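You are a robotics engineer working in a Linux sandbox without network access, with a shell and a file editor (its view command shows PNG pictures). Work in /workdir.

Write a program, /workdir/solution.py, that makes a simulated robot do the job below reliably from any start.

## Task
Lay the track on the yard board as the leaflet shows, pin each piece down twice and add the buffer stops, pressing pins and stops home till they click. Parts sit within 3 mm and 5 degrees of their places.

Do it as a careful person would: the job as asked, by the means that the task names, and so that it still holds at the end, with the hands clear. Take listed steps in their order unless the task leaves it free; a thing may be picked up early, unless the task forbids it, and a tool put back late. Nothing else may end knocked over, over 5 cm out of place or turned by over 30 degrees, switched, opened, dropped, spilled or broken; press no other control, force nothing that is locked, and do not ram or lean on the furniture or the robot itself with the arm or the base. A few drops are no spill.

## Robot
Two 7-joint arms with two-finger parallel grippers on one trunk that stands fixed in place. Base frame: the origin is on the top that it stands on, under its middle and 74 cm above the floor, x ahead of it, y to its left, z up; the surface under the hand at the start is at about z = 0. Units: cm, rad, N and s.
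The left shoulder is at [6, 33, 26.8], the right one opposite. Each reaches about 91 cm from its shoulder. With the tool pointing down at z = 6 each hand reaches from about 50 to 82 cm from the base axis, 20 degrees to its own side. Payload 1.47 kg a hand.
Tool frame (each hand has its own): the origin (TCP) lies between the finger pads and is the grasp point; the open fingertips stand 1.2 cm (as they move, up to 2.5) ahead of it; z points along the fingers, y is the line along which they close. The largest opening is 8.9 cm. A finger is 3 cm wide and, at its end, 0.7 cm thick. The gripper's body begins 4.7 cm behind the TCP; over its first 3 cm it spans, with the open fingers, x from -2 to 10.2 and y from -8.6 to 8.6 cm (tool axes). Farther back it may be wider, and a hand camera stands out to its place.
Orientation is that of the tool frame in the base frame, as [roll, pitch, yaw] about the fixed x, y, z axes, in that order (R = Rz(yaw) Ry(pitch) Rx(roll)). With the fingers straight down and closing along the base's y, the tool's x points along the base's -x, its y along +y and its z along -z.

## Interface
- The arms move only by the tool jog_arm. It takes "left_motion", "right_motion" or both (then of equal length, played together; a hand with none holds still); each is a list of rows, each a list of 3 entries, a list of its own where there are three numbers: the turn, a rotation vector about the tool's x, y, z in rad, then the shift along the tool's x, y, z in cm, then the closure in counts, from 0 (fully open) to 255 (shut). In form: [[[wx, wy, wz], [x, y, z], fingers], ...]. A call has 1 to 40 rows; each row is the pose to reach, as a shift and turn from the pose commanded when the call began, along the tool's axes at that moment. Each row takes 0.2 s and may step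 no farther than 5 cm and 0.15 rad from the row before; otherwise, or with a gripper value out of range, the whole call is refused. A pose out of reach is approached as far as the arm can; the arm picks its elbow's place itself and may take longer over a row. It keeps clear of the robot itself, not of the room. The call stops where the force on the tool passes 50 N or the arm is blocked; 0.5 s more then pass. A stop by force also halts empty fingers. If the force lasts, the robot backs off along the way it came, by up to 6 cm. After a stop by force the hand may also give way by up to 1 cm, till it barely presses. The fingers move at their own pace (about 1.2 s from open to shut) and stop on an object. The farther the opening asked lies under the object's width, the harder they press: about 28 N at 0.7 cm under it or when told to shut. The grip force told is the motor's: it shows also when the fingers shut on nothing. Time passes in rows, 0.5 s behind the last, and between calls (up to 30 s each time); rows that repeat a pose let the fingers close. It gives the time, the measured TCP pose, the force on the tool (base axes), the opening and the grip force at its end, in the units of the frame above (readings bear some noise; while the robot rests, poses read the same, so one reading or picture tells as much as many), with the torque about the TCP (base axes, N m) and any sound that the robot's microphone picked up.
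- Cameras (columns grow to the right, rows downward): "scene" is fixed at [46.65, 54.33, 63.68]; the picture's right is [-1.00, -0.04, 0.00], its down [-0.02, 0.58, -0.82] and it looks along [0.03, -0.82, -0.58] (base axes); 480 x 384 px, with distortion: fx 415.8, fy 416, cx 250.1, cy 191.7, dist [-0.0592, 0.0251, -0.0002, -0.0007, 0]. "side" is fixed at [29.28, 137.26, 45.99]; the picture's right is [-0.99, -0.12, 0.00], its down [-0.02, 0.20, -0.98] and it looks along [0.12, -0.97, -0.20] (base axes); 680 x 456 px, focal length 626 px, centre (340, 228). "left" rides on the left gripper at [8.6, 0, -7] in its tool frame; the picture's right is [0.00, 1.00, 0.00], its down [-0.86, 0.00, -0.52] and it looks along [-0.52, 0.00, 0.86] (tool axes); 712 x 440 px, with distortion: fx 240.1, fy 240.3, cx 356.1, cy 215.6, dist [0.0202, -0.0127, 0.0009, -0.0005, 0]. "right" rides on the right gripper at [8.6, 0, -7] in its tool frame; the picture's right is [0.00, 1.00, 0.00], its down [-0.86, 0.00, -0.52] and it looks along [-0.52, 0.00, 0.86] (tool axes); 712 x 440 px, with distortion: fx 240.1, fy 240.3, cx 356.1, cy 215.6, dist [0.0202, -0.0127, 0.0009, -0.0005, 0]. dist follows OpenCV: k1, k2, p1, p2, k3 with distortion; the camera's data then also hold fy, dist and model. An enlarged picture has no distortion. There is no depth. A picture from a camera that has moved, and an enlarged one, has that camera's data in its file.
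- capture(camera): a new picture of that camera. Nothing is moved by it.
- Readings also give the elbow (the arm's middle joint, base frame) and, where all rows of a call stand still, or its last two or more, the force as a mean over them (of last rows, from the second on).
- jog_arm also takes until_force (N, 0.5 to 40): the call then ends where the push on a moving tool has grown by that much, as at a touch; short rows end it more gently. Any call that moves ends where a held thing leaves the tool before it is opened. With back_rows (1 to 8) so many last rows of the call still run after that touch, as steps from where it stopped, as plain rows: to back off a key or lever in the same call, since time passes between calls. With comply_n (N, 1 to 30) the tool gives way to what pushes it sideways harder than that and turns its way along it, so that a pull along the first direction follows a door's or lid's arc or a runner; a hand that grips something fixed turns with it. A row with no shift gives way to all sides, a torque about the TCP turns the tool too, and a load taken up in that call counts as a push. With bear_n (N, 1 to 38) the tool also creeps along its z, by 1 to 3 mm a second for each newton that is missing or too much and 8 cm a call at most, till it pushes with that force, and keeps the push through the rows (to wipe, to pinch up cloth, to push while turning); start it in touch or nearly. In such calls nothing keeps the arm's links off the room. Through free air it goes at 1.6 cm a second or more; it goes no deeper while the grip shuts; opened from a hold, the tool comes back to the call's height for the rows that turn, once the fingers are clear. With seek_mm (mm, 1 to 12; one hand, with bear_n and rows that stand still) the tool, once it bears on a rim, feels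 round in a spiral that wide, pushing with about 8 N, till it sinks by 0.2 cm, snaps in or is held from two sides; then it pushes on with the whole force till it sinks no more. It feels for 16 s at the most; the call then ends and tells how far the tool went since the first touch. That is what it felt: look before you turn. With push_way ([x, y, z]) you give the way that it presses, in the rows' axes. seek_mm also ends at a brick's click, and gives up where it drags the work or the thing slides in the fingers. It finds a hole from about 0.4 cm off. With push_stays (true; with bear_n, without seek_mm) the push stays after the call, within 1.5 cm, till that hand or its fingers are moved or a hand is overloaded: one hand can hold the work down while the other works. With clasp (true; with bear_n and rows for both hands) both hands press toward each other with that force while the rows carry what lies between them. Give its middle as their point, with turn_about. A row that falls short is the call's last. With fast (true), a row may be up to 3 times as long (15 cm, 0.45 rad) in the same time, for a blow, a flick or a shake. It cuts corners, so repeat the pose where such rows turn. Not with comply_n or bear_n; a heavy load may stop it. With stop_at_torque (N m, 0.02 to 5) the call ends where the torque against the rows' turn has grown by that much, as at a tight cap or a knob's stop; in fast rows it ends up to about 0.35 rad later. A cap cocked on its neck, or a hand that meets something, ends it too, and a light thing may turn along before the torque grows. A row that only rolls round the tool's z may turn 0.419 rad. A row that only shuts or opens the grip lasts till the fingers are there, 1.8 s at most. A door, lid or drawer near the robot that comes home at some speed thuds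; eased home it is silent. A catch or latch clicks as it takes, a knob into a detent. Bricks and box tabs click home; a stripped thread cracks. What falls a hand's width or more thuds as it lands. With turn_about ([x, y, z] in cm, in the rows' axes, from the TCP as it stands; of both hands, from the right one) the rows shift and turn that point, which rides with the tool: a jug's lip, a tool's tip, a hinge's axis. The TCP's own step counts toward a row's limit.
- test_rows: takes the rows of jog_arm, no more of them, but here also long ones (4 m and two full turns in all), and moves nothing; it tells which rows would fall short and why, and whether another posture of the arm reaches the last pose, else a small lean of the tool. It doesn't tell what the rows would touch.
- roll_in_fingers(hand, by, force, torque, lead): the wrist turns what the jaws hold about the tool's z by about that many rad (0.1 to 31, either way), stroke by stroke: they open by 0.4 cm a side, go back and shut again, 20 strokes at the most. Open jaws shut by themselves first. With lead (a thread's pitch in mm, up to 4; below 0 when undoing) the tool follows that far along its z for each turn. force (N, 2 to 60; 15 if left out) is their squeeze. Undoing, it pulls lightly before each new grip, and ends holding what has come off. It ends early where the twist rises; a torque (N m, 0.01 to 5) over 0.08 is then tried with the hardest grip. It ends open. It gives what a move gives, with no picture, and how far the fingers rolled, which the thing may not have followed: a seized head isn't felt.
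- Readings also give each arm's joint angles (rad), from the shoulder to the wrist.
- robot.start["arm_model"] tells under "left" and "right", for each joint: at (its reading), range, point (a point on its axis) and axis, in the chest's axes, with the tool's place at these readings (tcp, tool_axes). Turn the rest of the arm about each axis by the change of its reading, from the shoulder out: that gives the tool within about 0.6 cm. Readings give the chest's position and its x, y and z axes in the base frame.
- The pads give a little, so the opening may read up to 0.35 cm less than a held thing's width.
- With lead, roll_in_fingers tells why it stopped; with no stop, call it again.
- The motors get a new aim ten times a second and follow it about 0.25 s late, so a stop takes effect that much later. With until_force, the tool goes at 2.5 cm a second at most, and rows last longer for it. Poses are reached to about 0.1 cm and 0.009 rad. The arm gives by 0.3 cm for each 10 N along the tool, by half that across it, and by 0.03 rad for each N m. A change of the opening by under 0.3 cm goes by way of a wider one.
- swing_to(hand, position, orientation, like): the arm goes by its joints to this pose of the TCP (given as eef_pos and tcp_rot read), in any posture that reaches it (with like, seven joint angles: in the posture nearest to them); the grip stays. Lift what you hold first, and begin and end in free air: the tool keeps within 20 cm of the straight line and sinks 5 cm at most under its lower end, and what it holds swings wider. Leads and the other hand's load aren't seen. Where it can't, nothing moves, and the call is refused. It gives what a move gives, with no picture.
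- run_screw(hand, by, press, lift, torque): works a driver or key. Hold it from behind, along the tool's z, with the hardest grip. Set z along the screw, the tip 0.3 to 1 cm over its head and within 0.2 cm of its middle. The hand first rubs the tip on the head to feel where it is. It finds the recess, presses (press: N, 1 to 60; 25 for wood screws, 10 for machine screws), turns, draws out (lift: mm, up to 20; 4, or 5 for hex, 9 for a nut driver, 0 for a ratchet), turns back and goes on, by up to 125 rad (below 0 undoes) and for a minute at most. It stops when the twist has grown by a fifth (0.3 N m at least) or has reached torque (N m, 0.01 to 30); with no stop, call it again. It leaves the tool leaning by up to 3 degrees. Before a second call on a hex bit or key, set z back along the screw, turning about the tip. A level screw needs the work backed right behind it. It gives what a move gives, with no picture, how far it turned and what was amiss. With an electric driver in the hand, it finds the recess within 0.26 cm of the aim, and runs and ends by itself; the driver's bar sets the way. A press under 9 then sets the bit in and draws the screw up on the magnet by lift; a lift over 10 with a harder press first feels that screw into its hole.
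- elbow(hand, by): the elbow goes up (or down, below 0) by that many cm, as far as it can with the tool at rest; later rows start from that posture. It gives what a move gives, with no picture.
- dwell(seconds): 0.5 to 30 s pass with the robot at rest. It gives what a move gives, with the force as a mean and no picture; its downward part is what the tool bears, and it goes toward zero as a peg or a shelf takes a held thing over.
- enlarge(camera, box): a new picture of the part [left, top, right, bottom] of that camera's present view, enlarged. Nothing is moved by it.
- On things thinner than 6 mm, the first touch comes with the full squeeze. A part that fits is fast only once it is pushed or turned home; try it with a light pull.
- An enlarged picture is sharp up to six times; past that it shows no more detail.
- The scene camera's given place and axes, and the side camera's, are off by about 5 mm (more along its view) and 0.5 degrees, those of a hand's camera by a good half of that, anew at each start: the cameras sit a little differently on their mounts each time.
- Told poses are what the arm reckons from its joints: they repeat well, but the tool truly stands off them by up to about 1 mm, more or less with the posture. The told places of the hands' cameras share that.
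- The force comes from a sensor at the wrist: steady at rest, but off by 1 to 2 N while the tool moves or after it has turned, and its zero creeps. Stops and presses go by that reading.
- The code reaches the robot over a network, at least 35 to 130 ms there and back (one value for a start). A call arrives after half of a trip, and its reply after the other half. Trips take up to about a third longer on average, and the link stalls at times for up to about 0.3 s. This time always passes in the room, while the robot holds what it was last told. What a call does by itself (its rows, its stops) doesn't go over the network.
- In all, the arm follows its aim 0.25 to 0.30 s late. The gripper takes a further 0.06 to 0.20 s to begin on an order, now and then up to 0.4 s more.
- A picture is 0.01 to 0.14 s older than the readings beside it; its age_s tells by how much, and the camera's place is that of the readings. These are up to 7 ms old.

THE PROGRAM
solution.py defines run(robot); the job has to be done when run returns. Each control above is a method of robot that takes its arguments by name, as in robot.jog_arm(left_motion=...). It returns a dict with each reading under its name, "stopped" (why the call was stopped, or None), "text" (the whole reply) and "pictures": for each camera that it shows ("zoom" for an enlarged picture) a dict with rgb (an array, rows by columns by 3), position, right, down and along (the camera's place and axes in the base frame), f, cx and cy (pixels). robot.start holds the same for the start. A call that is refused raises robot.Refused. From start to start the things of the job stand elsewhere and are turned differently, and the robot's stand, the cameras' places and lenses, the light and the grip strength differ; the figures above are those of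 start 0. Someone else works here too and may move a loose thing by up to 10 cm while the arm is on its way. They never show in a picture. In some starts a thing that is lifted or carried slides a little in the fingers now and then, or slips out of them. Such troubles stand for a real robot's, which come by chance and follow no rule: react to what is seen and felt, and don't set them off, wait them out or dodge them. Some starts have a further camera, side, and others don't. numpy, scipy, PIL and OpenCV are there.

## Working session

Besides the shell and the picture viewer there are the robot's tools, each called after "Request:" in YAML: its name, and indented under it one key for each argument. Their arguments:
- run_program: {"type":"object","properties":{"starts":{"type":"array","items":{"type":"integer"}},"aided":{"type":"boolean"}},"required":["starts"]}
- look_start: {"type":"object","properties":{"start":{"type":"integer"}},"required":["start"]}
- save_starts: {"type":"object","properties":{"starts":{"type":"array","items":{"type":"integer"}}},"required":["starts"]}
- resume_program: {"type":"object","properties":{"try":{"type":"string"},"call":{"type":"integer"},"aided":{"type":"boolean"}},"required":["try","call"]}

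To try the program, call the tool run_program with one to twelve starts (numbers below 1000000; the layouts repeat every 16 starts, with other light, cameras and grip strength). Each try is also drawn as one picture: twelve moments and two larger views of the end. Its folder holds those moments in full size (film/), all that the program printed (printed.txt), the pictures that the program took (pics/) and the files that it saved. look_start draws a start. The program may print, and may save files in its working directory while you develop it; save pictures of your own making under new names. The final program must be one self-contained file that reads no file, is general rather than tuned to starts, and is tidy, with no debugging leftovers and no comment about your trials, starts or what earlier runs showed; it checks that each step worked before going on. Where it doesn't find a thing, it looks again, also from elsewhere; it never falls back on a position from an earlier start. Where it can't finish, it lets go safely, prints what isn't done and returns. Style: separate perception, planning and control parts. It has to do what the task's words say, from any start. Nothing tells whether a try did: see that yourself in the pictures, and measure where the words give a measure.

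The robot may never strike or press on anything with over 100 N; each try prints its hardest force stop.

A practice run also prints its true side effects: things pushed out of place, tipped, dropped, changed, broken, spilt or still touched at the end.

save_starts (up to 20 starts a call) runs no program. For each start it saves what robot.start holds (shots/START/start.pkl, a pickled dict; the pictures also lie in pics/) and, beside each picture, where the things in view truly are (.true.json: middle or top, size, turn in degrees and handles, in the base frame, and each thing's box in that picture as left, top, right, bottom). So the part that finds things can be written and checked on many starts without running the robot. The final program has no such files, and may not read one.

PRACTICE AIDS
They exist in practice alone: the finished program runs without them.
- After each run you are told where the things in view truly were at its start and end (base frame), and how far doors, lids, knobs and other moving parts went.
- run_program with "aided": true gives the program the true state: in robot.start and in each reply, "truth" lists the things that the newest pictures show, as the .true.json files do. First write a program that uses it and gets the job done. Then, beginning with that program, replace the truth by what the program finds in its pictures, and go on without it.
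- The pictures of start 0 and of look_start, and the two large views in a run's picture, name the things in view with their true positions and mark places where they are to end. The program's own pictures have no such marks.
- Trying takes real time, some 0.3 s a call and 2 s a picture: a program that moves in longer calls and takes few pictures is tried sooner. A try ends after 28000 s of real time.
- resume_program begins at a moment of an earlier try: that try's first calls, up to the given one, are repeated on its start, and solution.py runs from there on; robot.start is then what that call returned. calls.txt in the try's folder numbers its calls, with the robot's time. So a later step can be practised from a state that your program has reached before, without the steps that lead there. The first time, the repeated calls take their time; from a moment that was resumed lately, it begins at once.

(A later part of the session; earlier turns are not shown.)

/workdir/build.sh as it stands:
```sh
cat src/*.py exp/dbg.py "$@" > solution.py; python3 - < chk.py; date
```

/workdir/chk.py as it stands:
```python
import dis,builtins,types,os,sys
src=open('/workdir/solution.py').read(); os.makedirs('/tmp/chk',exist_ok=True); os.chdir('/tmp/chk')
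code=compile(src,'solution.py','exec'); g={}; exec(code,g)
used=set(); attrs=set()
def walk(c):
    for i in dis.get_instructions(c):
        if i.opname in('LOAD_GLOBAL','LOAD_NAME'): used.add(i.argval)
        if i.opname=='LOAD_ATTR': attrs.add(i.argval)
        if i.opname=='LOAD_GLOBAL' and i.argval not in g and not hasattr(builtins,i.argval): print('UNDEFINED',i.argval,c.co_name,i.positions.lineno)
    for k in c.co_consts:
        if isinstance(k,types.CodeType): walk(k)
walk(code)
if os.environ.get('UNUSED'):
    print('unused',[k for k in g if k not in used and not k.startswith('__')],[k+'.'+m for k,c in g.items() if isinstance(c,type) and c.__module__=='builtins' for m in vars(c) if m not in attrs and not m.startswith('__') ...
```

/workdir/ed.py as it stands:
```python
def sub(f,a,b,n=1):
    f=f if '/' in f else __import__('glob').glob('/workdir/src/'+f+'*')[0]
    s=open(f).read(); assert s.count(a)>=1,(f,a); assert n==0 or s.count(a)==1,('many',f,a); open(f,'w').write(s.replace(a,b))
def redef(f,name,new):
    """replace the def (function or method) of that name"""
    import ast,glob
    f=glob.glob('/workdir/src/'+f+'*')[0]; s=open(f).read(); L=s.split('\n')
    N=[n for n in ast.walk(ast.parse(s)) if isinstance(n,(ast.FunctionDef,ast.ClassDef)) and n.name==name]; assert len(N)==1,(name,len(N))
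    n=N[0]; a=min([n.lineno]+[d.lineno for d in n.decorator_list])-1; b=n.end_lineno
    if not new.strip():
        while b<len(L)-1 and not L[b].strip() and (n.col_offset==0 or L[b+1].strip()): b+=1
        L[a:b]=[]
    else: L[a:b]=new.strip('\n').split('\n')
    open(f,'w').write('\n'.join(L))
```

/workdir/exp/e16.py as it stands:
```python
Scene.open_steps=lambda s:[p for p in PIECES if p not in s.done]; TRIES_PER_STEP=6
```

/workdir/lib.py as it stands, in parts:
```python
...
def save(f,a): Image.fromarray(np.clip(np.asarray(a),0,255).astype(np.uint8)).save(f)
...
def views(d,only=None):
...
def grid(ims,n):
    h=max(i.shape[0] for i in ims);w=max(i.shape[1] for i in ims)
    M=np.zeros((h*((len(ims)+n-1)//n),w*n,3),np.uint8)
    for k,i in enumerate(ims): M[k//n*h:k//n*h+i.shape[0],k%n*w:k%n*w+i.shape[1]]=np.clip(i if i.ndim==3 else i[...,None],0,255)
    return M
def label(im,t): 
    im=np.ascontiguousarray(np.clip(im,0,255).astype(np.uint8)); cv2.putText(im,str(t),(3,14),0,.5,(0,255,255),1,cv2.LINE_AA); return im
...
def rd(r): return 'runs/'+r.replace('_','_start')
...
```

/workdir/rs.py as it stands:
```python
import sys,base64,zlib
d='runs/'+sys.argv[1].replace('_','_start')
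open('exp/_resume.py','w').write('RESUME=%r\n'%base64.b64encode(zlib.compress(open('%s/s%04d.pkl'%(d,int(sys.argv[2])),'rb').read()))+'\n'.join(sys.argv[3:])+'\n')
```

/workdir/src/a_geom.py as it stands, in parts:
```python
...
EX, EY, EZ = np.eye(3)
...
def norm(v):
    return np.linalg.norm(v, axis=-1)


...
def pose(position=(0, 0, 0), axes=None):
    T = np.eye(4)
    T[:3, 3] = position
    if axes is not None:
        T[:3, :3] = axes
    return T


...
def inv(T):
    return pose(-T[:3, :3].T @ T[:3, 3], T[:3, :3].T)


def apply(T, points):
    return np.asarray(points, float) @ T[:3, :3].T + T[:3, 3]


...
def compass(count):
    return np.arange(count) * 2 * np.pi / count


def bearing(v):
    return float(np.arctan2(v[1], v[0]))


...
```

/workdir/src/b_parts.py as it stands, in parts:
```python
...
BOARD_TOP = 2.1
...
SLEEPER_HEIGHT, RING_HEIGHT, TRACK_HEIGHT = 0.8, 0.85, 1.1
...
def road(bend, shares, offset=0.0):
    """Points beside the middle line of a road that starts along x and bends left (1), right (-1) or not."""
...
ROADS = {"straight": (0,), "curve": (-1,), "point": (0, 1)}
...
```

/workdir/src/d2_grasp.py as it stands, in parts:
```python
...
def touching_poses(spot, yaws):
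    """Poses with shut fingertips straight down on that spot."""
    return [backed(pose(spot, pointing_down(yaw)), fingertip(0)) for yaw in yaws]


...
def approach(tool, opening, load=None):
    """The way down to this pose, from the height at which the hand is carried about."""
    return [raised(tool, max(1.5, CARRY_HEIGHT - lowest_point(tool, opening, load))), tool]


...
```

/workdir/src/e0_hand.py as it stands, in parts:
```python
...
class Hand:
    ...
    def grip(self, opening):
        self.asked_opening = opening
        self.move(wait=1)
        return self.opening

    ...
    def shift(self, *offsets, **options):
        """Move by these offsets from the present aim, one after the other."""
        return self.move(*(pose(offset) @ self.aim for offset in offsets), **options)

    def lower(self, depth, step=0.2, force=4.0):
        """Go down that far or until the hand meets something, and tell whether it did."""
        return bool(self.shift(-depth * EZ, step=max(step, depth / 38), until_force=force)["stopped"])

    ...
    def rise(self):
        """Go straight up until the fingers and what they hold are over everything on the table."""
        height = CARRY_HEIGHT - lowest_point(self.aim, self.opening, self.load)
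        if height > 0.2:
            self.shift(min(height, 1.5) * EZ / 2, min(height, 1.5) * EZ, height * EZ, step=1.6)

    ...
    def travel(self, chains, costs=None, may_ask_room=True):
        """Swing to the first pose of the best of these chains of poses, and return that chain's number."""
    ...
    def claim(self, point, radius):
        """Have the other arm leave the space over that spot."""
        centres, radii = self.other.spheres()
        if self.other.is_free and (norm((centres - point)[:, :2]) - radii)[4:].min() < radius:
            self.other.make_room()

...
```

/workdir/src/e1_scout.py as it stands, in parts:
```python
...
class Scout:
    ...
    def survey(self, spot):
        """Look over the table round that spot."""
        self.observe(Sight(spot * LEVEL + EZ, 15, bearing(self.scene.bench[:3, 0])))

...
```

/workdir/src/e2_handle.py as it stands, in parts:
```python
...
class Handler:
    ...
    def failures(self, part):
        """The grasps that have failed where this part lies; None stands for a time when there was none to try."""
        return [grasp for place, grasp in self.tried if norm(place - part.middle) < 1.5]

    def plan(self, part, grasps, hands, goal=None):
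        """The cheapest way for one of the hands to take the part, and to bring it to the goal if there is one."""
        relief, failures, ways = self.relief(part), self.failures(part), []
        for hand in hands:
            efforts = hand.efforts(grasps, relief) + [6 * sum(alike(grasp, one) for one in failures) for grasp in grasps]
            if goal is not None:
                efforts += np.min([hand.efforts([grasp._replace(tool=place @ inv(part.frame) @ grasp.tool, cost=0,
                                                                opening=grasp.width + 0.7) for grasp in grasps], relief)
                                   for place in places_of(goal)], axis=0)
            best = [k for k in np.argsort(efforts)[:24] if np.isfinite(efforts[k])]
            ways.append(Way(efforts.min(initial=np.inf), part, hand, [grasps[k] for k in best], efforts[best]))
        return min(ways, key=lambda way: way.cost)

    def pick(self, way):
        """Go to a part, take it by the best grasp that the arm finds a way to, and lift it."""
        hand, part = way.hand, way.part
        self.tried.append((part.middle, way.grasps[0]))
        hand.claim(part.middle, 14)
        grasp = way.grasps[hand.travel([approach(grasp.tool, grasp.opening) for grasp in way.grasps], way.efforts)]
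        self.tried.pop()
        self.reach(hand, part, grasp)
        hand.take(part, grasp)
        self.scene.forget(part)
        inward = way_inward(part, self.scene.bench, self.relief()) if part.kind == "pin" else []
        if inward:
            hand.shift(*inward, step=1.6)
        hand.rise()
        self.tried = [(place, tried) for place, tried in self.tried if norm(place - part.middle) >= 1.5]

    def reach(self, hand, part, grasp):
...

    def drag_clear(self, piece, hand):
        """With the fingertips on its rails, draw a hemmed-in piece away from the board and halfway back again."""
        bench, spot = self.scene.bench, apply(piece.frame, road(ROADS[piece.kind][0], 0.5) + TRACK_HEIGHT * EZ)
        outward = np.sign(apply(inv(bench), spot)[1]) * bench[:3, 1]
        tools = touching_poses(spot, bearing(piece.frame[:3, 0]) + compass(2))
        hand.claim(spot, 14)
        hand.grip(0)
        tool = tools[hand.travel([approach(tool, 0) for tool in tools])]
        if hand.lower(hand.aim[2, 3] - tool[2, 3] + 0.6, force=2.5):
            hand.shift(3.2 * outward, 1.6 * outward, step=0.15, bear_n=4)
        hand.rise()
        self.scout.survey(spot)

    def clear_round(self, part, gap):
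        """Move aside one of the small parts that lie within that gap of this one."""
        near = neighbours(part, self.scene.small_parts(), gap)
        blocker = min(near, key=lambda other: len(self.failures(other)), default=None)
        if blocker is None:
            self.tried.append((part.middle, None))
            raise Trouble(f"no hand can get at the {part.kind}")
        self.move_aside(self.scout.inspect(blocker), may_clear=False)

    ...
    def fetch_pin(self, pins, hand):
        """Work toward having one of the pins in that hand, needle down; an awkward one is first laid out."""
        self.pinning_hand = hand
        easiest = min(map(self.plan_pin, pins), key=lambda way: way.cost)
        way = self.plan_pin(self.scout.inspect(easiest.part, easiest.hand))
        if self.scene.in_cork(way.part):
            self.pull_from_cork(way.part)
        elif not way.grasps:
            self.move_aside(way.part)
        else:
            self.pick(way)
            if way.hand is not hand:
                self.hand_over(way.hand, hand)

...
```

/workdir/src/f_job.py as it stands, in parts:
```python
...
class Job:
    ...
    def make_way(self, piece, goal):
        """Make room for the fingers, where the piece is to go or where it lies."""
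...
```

Request:
resume_program:
  try: "044_start81"
  call: 154

```text
start 81: the program ran to its end; ended at 452 s after 86 calls; force stops 0; side effects: none; picture: runs/045_start81/film.png
truly, at the start (base frame, cm): yard board middle [36.8, -31.1, 1.6], turned 135.0 degrees; ballasted track point middle [41.2, -10.3, 1.8], turned 135.0 degrees; ballasted straight track middle [74.7, -36.7, 1.8], turned 132.0 degrees; ballasted straight track middle [61.6, -22.4, 1.8], turned 132.0 degrees; ballasted curved track middle [56.4, -27.1, 1.8], turned 132.0 degrees; ballasted straight track middle [69.5, -41.4, 1.8], turned 132.0 degrees; push pin middle [37.8, -14.7, 1.2], turned 155.0 degrees; push pin middle [19.9, 14.6, 0.6], turned 79.0 degrees; push pin middle [49.1, -6.3, 0.6], turned -122.0 degrees; push pin middle [16.0, 11.5, 0.6], turned 109.0 degrees; push pin middle [44.8, -2.2, 0.6], turned -121.0 degrees; push pin middle [24.5, 14.4, 1.2], turned -38.0 degrees; push pin middle [19.4, 18.9, 0.6], turned 164.0 degrees; push pin middle [42.0, 1.7, 1.6], turned 152.0 degrees; push pin middle [10.1, 0.7, 0.6], turned -156.0 degrees; push pin middle [44.1, 0.9, 0.6], turned 167.0 degrees
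truly, at the end (base frame, cm): yard board middle [36.8, -31.1, 1.6], turned 135.0 degrees; ballasted track point middle [50.5, -42.2, 2.6], turned 135.0 degrees; ballasted straight track middle [77.9, -34.8, 1.8], turned 126.0 degrees; ballasted straight track middle [39.9, -29.5, 2.6], turned 135.0 degrees; ballasted curved track middle [60.8, -23.4, 1.8], turned 127.0 degrees; ballasted straight track middle [60.0, -33.0, 0.5], turned 126.0 degrees; push pin middle [37.3, -15.8, 1.2], turned 154.0 degrees; push pin middle [19.9, 14.6, 0.6], turned 79.0 degrees; push pin middle [49.1, -6.3, 0.6], turned -122.0 degrees; push pin middle [16.0, 11.5, 0.6], turned 109.0 degrees; push pin middle [44.8, -2.2, 0.6], turned -121.0 degrees; push pin middle [24.7, 14.3, 1.2], turned -38.0 degrees; push pin middle [19.4, 18.9, 0.6], turned 164.0 degrees; push pin middle [42.0, 1.7, 1.6], turned 152.0 degrees; push pin middle [10.1, 0.7, 0.6], turned -156.0 degrees; push pin middle [44.1, 0.9, 0.6], turned 167.0 degrees
halted
240 calls 0 troubles
```

```bash
cd /workdir && cat > pl <<'E'
#!/bin/bash
W=400 ./lg $1 $2 $3 | grep -E "> pick|!!|> drag|> set_p|ring_err" | sed -E 's/np.float64//' | cut -c1-130
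E
chmod +x pl; ./pl 045_81 150 240; python3 rs.py 044_83 165 "MAXCALL=250" "$(cat exp/e16.py)" "STOP_AFTER=4"; sh build.sh exp/_resume.py
```

```text
= ring_error straight(-17.71,-10.57,1.10|-8,1,r-9) straight(15.64,-3.32,2.95|0,0) -> 34.38
> drag_clear  straight(-17.71,-10.57,1.10|-8,1,r-9) right
= ring_error straight(-17.93,-10.26,0.85|-5,0) straight(15.66,-3.34,2.95|0,0) -> 34.43
> drag_clear  straight(-17.93,-10.26,0.85|-5,0) right
= ring_error straight(-17.90,-11.66,0.85|-5,0) straight(15.66,-3.33,2.95|0,0) -> 34.73
> drag_clear  straight(-17.90,-11.66,0.85|-5,0) right
= ring_error straight(-17.92,-12.83,0.85|-6,0) straight(15.65,-3.34,2.95|0,0) -> 35.11
> drag_clear  straight(-17.92,-12.83,0.85|-6,0) right
= ring_error straight(-17.89,-13.95,0.85|-8,0) straight(15.65,-3.35,2.95|0,0) -> 35.50
> drag_clear  straight(-17.89,-13.95,0.85|-8,0) right
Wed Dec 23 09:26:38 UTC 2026
```

Request:
resume_program:
  try: "044_start83"
  call: 165

```text
start 83: the program ran to its end; ended at 430 s after 85 calls; force stops 0; side effects: none; picture: runs/046_start83/film.png
truly, at the start (base frame, cm): yard board middle [43.9, -31.1, 1.6], turned 135.0 degrees; ballasted track point middle [48.2, -10.3, 1.8], turned 135.0 degrees; ballasted straight track middle [82.6, -37.2, 1.8], turned 139.0 degrees; ballasted straight track middle [67.9, -24.6, 1.8], turned 139.0 degrees; ballasted curved track middle [63.3, -29.9, 1.8], turned 139.0 degrees; ballasted straight track middle [78.0, -42.5, 1.8], turned 139.0 degrees; push pin middle [19.6, 1.0, 0.6], turned -175.0 degrees; push pin middle [31.6, 7.5, 1.2], turned 44.0 degrees; push pin middle [25.5, 0.2, 0.6], turned 91.0 degrees; push pin middle [42.0, 10.2, 0.6], turned 150.0 degrees; push pin middle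 [16.8, 9.7, 0.6], turned 156.0 degrees; push pin middle [60.0, -6.6, 0.6], turned 113.0 degrees; push pin middle [30.8, 12.0, 1.2], turned 118.0 degrees; push pin middle [16.2, -8.5, 0.6], turned -136.0 degrees; push pin middle [19.6, 12.2, 0.6], turned 3.0 degrees; push pin middle [37.7, 2.8, 1.2], turned -172.0 degrees
truly, at the end (base frame, cm): yard board middle [43.9, -31.1, 1.6], turned 135.0 degrees; ballasted track point middle [57.5, -42.3, 2.6], turned 135.0 degrees; ballasted straight track middle [84.3, -36.4, 1.8], turned 136.0 degrees; ballasted straight track middle [47.1, -29.4, 2.6], turned 135.0 degrees; ballasted curved track middle [65.7, -27.8, 1.8], turned 138.0 degrees; ballasted straight track middle [64.0, -34.8, 0.5], turned 137.0 degrees; push pin middle [19.6, 1.0, 0.6], turned -175.0 degrees; push pin middle [31.6, 7.5, 1.2], turned 44.0 degrees; push pin middle [25.5, 0.2, 0.6], turned 91.0 degrees; push pin middle [42.0, 10.2, 0.6], turned 150.0 degrees; push pin middle [16.8, 9.7, 0.6], turned 156.0 degrees; push pin middle [60.0, -6.6, 0.6], turned 113.0 degrees; push pin middle [30.8, 12.0, 1.2], turned 118.0 degrees; push pin middle [16.2, -8.5, 0.6], turned -136.0 degrees; push pin middle [19.6, 12.2, 0.6], turned 3.0 degrees; push pin middle [37.7, 2.8, 1.2], turned -172.0 degrees
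halted
250 calls 3 troubles
```

```bash
cd /workdir && ./pl 046_83 150 250
```

```text
= ring_error straight(-17.10,-9.88,1.27|2,-0,r-12) straight(15.62,-3.31,2.95|0,0) -> 33.42
> drag_clear  straight(-17.10,-9.88,1.27|2,-0,r-12) right
= ring_error straight(-16.91,-11.58,0.85|2,0) straight(15.61,-3.30,2.95|-0,0) -> 33.62
> pick  Way(5.0 straight(-16.91,-11.58,0.85|2,0) right [('fit', 4.0, (1.5))])
!! 197 pick the fingers do not get down round the straight
= ring_error straight(-16.93,-11.54,0.85|2,0) straight(15.63,-3.29,2.95|-0,0) -> 33.66
> pick  Way(11.3 straight(-16.93,-11.54,0.85|2,0) right [('fit', 4.0, (1.8))])
!! 216 pick the fingers do not get down round the straight
= ring_error straight(-16.92,-11.56,0.85|2,0) straight(15.62,-3.32,2.95|0,0) -> 33.64
> pick  Way(17.3 straight(-16.92,-11.56,0.85|2,0) right [('fit', 4.0, (1.8))])
!! 235 pick the fingers do not get down round the straight
```

```bash
cd /workdir && W=110 ./lg 046_83 174 198 | grep jog | grep -vE " (1[4-9]|2[0-9])\.[0-9]* *\] F"; python3 - <<'E'
from lib import *
ims=[]
for r,ns in (('046_83',range(170,174)),('046_83',range(188,192)),('046_83',range(194,197)),('045_81',range(196,200))):
    v=list(views(rd(r),ns).values())[0]; ims.append(label(cv2.resize(v.rgb*1.4,(560,346),interpolation=cv2.INTER_AREA),r+' %d'%v.n))
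save('v/a.png',grid(ims,2))
E
```

```text
# 177 jog r t281 [-17.17  -9.85   3.71] F [ 0.1 -0.1  0.4] w 0.0 uf stopped in row 27 (right hand): the force 
# 178 jog r t288 [-17.21 -11.62   3.27] F [1.  1.3 4.3] w 0.0   
# 179 jog r t289 [-17.12 -11.43   8.33] F [-0.1  0.3 -0.6] w 0.0   
# 194 jog r t323 [-18.85 -11.68   3.87] F [ 0.1 -0.3  0.2] w 3.99 uf  
# 196 jog r t324 [-18.87 -11.7    3.6 ] F [-0.8 -0.1  1.8] w 3.99 uf stopped in row 5 (right hand): the force 
# 197 jog r t325 [-18.83 -11.67   3.59] F [-0.2 -0.3  0.5] w 3.99   
# 198 jog r t327 [-18.84 -11.63   8.51] F [ 0.2  0.  -0.4] w 3.99   
```

View /workdir/v/a.png

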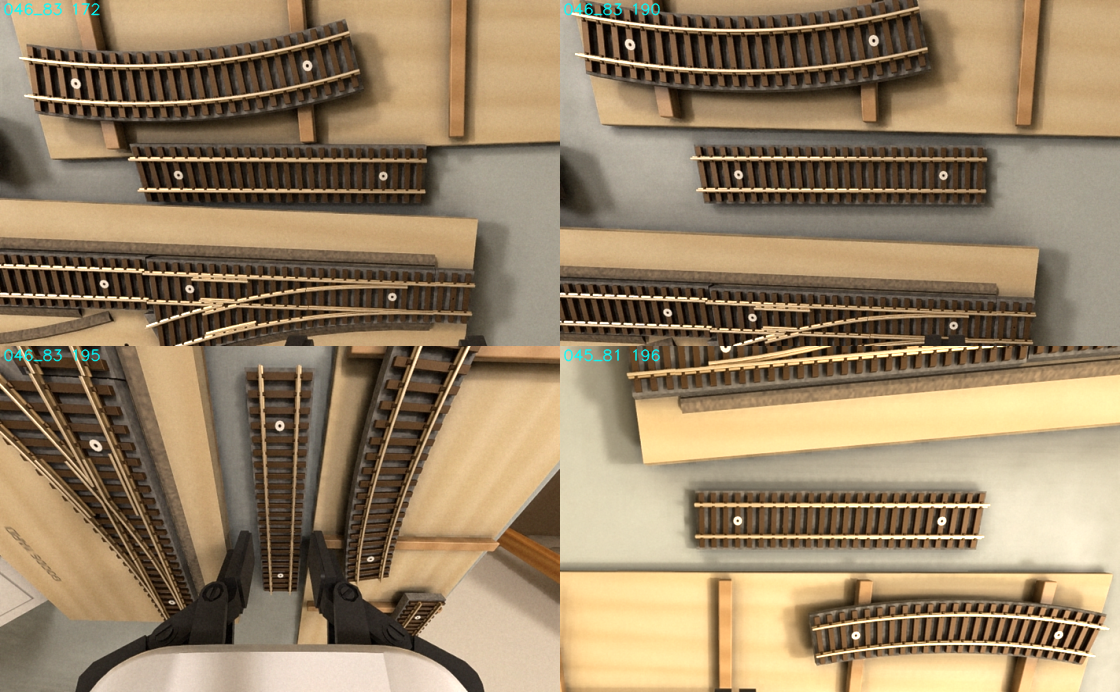

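```bash
cd /workdir && python3 - <<'E'
from ed import *
redef('e2','drag_clear','''    def drag_clear(self, piece, hand):
        """With the fingertips on its rails, draw a hemmed-in piece away from the board and part of the way back.

        That leaves a gap on both sides, for the loose trays give way.
        """
        scene, spot = self.scene, apply(piece.frame, road(ROADS[piece.kind][0], 0.5) + TRACK_HEIGHT * EZ)
        outward = np.sign(apply(inv(scene.bench), spot)[1]) * scene.bench[:3, 1]
        tools = touching_poses(spot, bearing(piece.frame[:3, 0]) + compass(2))
        self.tried.append((piece.middle, None))
        hand.claim(spot, 14)
        hand.grip(0)
        tool = tools[hand.travel([approach(tool, 0) for tool in tools])]
        if hand.lower(hand.aim[2, 3] - tool[2, 3] + 0.6, force=2.5):
            hand.shift(3.4 * outward, 1.3 * outward, step=0.15, bear_n=4)
            self.forget_failures(piece)
            if spot[2] < BOARD_TOP + 0.3:
                scene.beds = [pose(2.5 * outward) @ bed for bed in scene.beds]
        hand.rise()
        for place in [spot] if scene.tray is None else [spot, scene.tray[:3, 3]]:
            self.scout.survey(place)
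''')
sub('e2','''        self.tried = [(place, tried) for place, tried in self.tried if norm(place - part.middle) >= 1.5]
''','''        self.forget_failures(part)
''')
sub('e2','''    def plan(self, part, grasps, hands, goal=None):''','''    def forget_failures(self, part):
        self.tried = [(place, grasp) for place, grasp in self.tried if norm(place - part.middle) >= 1.5]

    def plan(self, part, grasps, hands, goal=None):''')
sub('f_','''            if not way.grasps:
                return self.make_way(piece, goal)
''','''            if len(self.handler.failures(piece)) % 3 == 2:
                return self.handler.drag_clear(piece, hand)
            if not way.grasps:
                return self.make_way(piece, goal)
''')
E
python3 rs.py 044_81 154 "MAXCALL=240" "$(cat exp/e16.py)" "STOP_AFTER=4"; sh build.sh exp/_resume.py
```

```text
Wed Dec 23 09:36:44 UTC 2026
```

Request:
resume_program:
  try: "044_start81"
  call: 154

```text
start 81: the program ran to its end; ended at 393 s after 73 calls; force stops 0; side effects: none; picture: runs/047_start81/film.png
truly, at the start (base frame, cm): yard board middle [36.8, -31.1, 1.6], turned 135.0 degrees; ballasted track point middle [41.2, -10.3, 1.8], turned 135.0 degrees; ballasted straight track middle [74.7, -36.7, 1.8], turned 132.0 degrees; ballasted straight track middle [61.6, -22.4, 1.8], turned 132.0 degrees; ballasted curved track middle [56.4, -27.1, 1.8], turned 132.0 degrees; ballasted straight track middle [69.5, -41.4, 1.8], turned 132.0 degrees; push pin middle [37.8, -14.7, 1.2], turned 155.0 degrees; push pin middle [19.9, 14.6, 0.6], turned 79.0 degrees; push pin middle [49.1, -6.3, 0.6], turned -122.0 degrees; push pin middle [16.0, 11.5, 0.6], turned 109.0 degrees; push pin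 middle [44.8, -2.2, 0.6], turned -121.0 degrees; push pin middle [24.5, 14.4, 1.2], turned -38.0 degrees; push pin middle [19.4, 18.9, 0.6], turned 164.0 degrees; push pin middle [42.0, 1.7, 1.6], turned 152.0 degrees; push pin middle [10.1, 0.7, 0.6], turned -156.0 degrees; push pin middle [44.1, 0.9, 0.6], turned 167.0 degrees
truly, at the end (base frame, cm): yard board middle [36.8, -31.1, 1.6], turned 135.0 degrees; ballasted track point middle [50.5, -42.2, 2.6], turned 135.0 degrees; ballasted straight track middle [76.3, -35.5, 1.8], turned 130.0 degrees; ballasted straight track middle [39.9, -29.5, 2.6], turned 135.0 degrees; ballasted curved track middle [58.4, -25.3, 1.8], turned 131.0 degrees; ballasted straight track middle [28.1, -17.6, 2.6], turned 135.0 degrees; push pin middle [37.3, -15.8, 1.2], turned 154.0 degrees; push pin middle [19.9, 14.6, 0.6], turned 79.0 degrees; push pin middle [49.1, -6.3, 0.6], turned -122.0 degrees; push pin middle [16.0, 11.5, 0.6], turned 109.0 degrees; push pin middle [44.8, -2.2, 0.6], turned -121.0 degrees; push pin middle [24.7, 14.3, 1.2], turned -38.0 degrees; push pin middle [19.4, 18.9, 0.6], turned 164.0 degrees; push pin middle [42.0, 1.7, 1.6], turned 152.0 degrees; push pin middle [10.1, 0.7, 0.6], turned -156.0 degrees; push pin middle [44.1, 0.9, 0.6], turned 167.0 degrees
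halted
227 calls 0 troubles
```

```bash
cd /workdir && ./pl 047_81 150 240; python3 rs.py 044_83 165 "MAXCALL=250" "$(cat exp/e16.py)" "STOP_AFTER=4"; sh build.sh exp/_resume.py
```

```text
= ring_error straight(-17.69,-10.57,1.06|-8,1,r-9) straight(15.66,-3.32,2.95|0,0) -> 34.38
> drag_clear  straight(-17.69,-10.57,1.06|-8,1,r-9) right
= ring_error straight(-18.03,-10.49,0.85|-4,0) straight(15.65,-3.31,2.95|0,0) -> 34.56
> drag_clear  straight(-18.03,-10.49,0.85|-4,0) right
= ring_error straight(-18.03,-11.79,0.85|-5,0) straight(15.65,-3.33,2.95|0,0) -> 34.89
> pick  Way(4.6 straight(-18.03,-11.79,0.85|-5,0) right [('fit', 4.0, (1.5))])
> set_piece  right straight(15.65,-3.33,2.95|0,0)
= ring_error straight(15.67,-3.32,2.95|0,0) straight(15.65,-3.33,2.95|0,0) -> 0.02
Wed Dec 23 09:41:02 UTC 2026
```

Request:
resume_program:
  try: "044_start83"
  call: 165

```text
start 83: the program ran to its end; ended at 362 s after 55 calls; force stops 0; side effects: none; picture: runs/048_start83/film.png
truly, at the start (base frame, cm): yard board middle [43.9, -31.1, 1.6], turned 135.0 degrees; ballasted track point middle [48.2, -10.3, 1.8], turned 135.0 degrees; ballasted straight track middle [82.6, -37.2, 1.8], turned 139.0 degrees; ballasted straight track middle [67.9, -24.6, 1.8], turned 139.0 degrees; ballasted curved track middle [63.3, -29.9, 1.8], turned 139.0 degrees; ballasted straight track middle [78.0, -42.5, 1.8], turned 139.0 degrees; push pin middle [19.6, 1.0, 0.6], turned -175.0 degrees; push pin middle [31.6, 7.5, 1.2], turned 44.0 degrees; push pin middle [25.5, 0.2, 0.6], turned 91.0 degrees; push pin middle [42.0, 10.2, 0.6], turned 150.0 degrees; push pin middle [16.8, 9.7, 0.6], turned 156.0 degrees; push pin middle [60.0, -6.6, 0.6], turned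 113.0 degrees; push pin middle [30.8, 12.0, 1.2], turned 118.0 degrees; push pin middle [16.2, -8.5, 0.6], turned -136.0 degrees; push pin middle [19.6, 12.2, 0.6], turned 3.0 degrees; push pin middle [37.7, 2.8, 1.2], turned -172.0 degrees
truly, at the end (base frame, cm): yard board middle [43.9, -31.1, 1.6], turned 135.0 degrees; ballasted track point middle [57.5, -42.3, 2.6], turned 135.0 degrees; ballasted straight track middle [84.5, -36.5, 1.8], turned 135.0 degrees; ballasted straight track middle [47.1, -29.5, 2.6], turned 135.0 degrees; ballasted curved track middle [65.9, -27.6, 1.8], turned 137.0 degrees; ballasted straight track middle [35.2, -17.6, 2.6], turned 135.0 degrees; push pin middle [19.6, 1.0, 0.6], turned -175.0 degrees; push pin middle [31.6, 7.5, 1.2], turned 44.0 degrees; push pin middle [25.5, 0.2, 0.6], turned 91.0 degrees; push pin middle [42.0, 10.2, 0.6], turned 150.0 degrees; push pin middle [16.8, 9.7, 0.6], turned 156.0 degrees; push pin middle [60.0, -6.6, 0.6], turned 113.0 degrees; push pin middle [30.8, 12.0, 1.2], turned 118.0 degrees; push pin middle [16.2, -8.5, 0.6], turned -136.0 degrees; push pin middle [19.6, 12.2, 0.6], turned 3.0 degrees; push pin middle [37.7, 2.8, 1.2], turned -172.0 degrees
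halted
220 calls 0 troubles
```

```bash
cd /workdir && ./pl 048_83 150 250
```

```text
= ring_error straight(-17.06,-9.90,1.13|2,0,r-12) straight(15.64,-3.31,2.95|0,0) -> 33.40
> drag_clear  straight(-17.06,-9.90,1.13|2,0,r-12) right
= ring_error straight(-17.08,-11.64,0.85|0,0) straight(15.62,-3.32,2.95|0,0) -> 33.78
> pick  Way(4.5 straight(-17.08,-11.64,0.85|0,0) right [('fit', 4.0, (1.0))])
> set_piece  right straight(15.62,-3.32,2.95|0,0)
= ring_error straight(15.53,-3.33,2.95|-0,0) straight(15.62,-3.32,2.95|0,0) -> 0.10
```

```bash
cd /workdir && cat exp/_o.py; UNUSED=1 sh build.sh exp/_o.py; cat tb
```

```text
MAXCALL=1200
unused [] []
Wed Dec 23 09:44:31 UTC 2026
#!/usr/bin/env python3
import sys,glob,re,os
for d in sorted(glob.glob('runs/%s_start%s'%(sys.argv[1],sys.argv[2] if len(sys.argv)>2 else '*'))):
    out=[];n=0
    for l in open(d+'/log.txt'):
        if l.startswith('# '): n=l.split()[1]
        if l.startswith('!!'): out.append(l[3:].strip().replace('the ','')[:int(os.environ.get('W',60))])
        elif re.match('> (move_aside|press_home|pull_from|clear_round|push_clear)',l): out.append(n+' '+re.sub(r'(\.\d)\d',r'\1',l[2:].strip().replace('move_aside  ','mv:').replace('pin',''))[:34])
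    print('==',d[5:],len(out),'; '.join(out[:int(os.environ.get('N',12))]))
```

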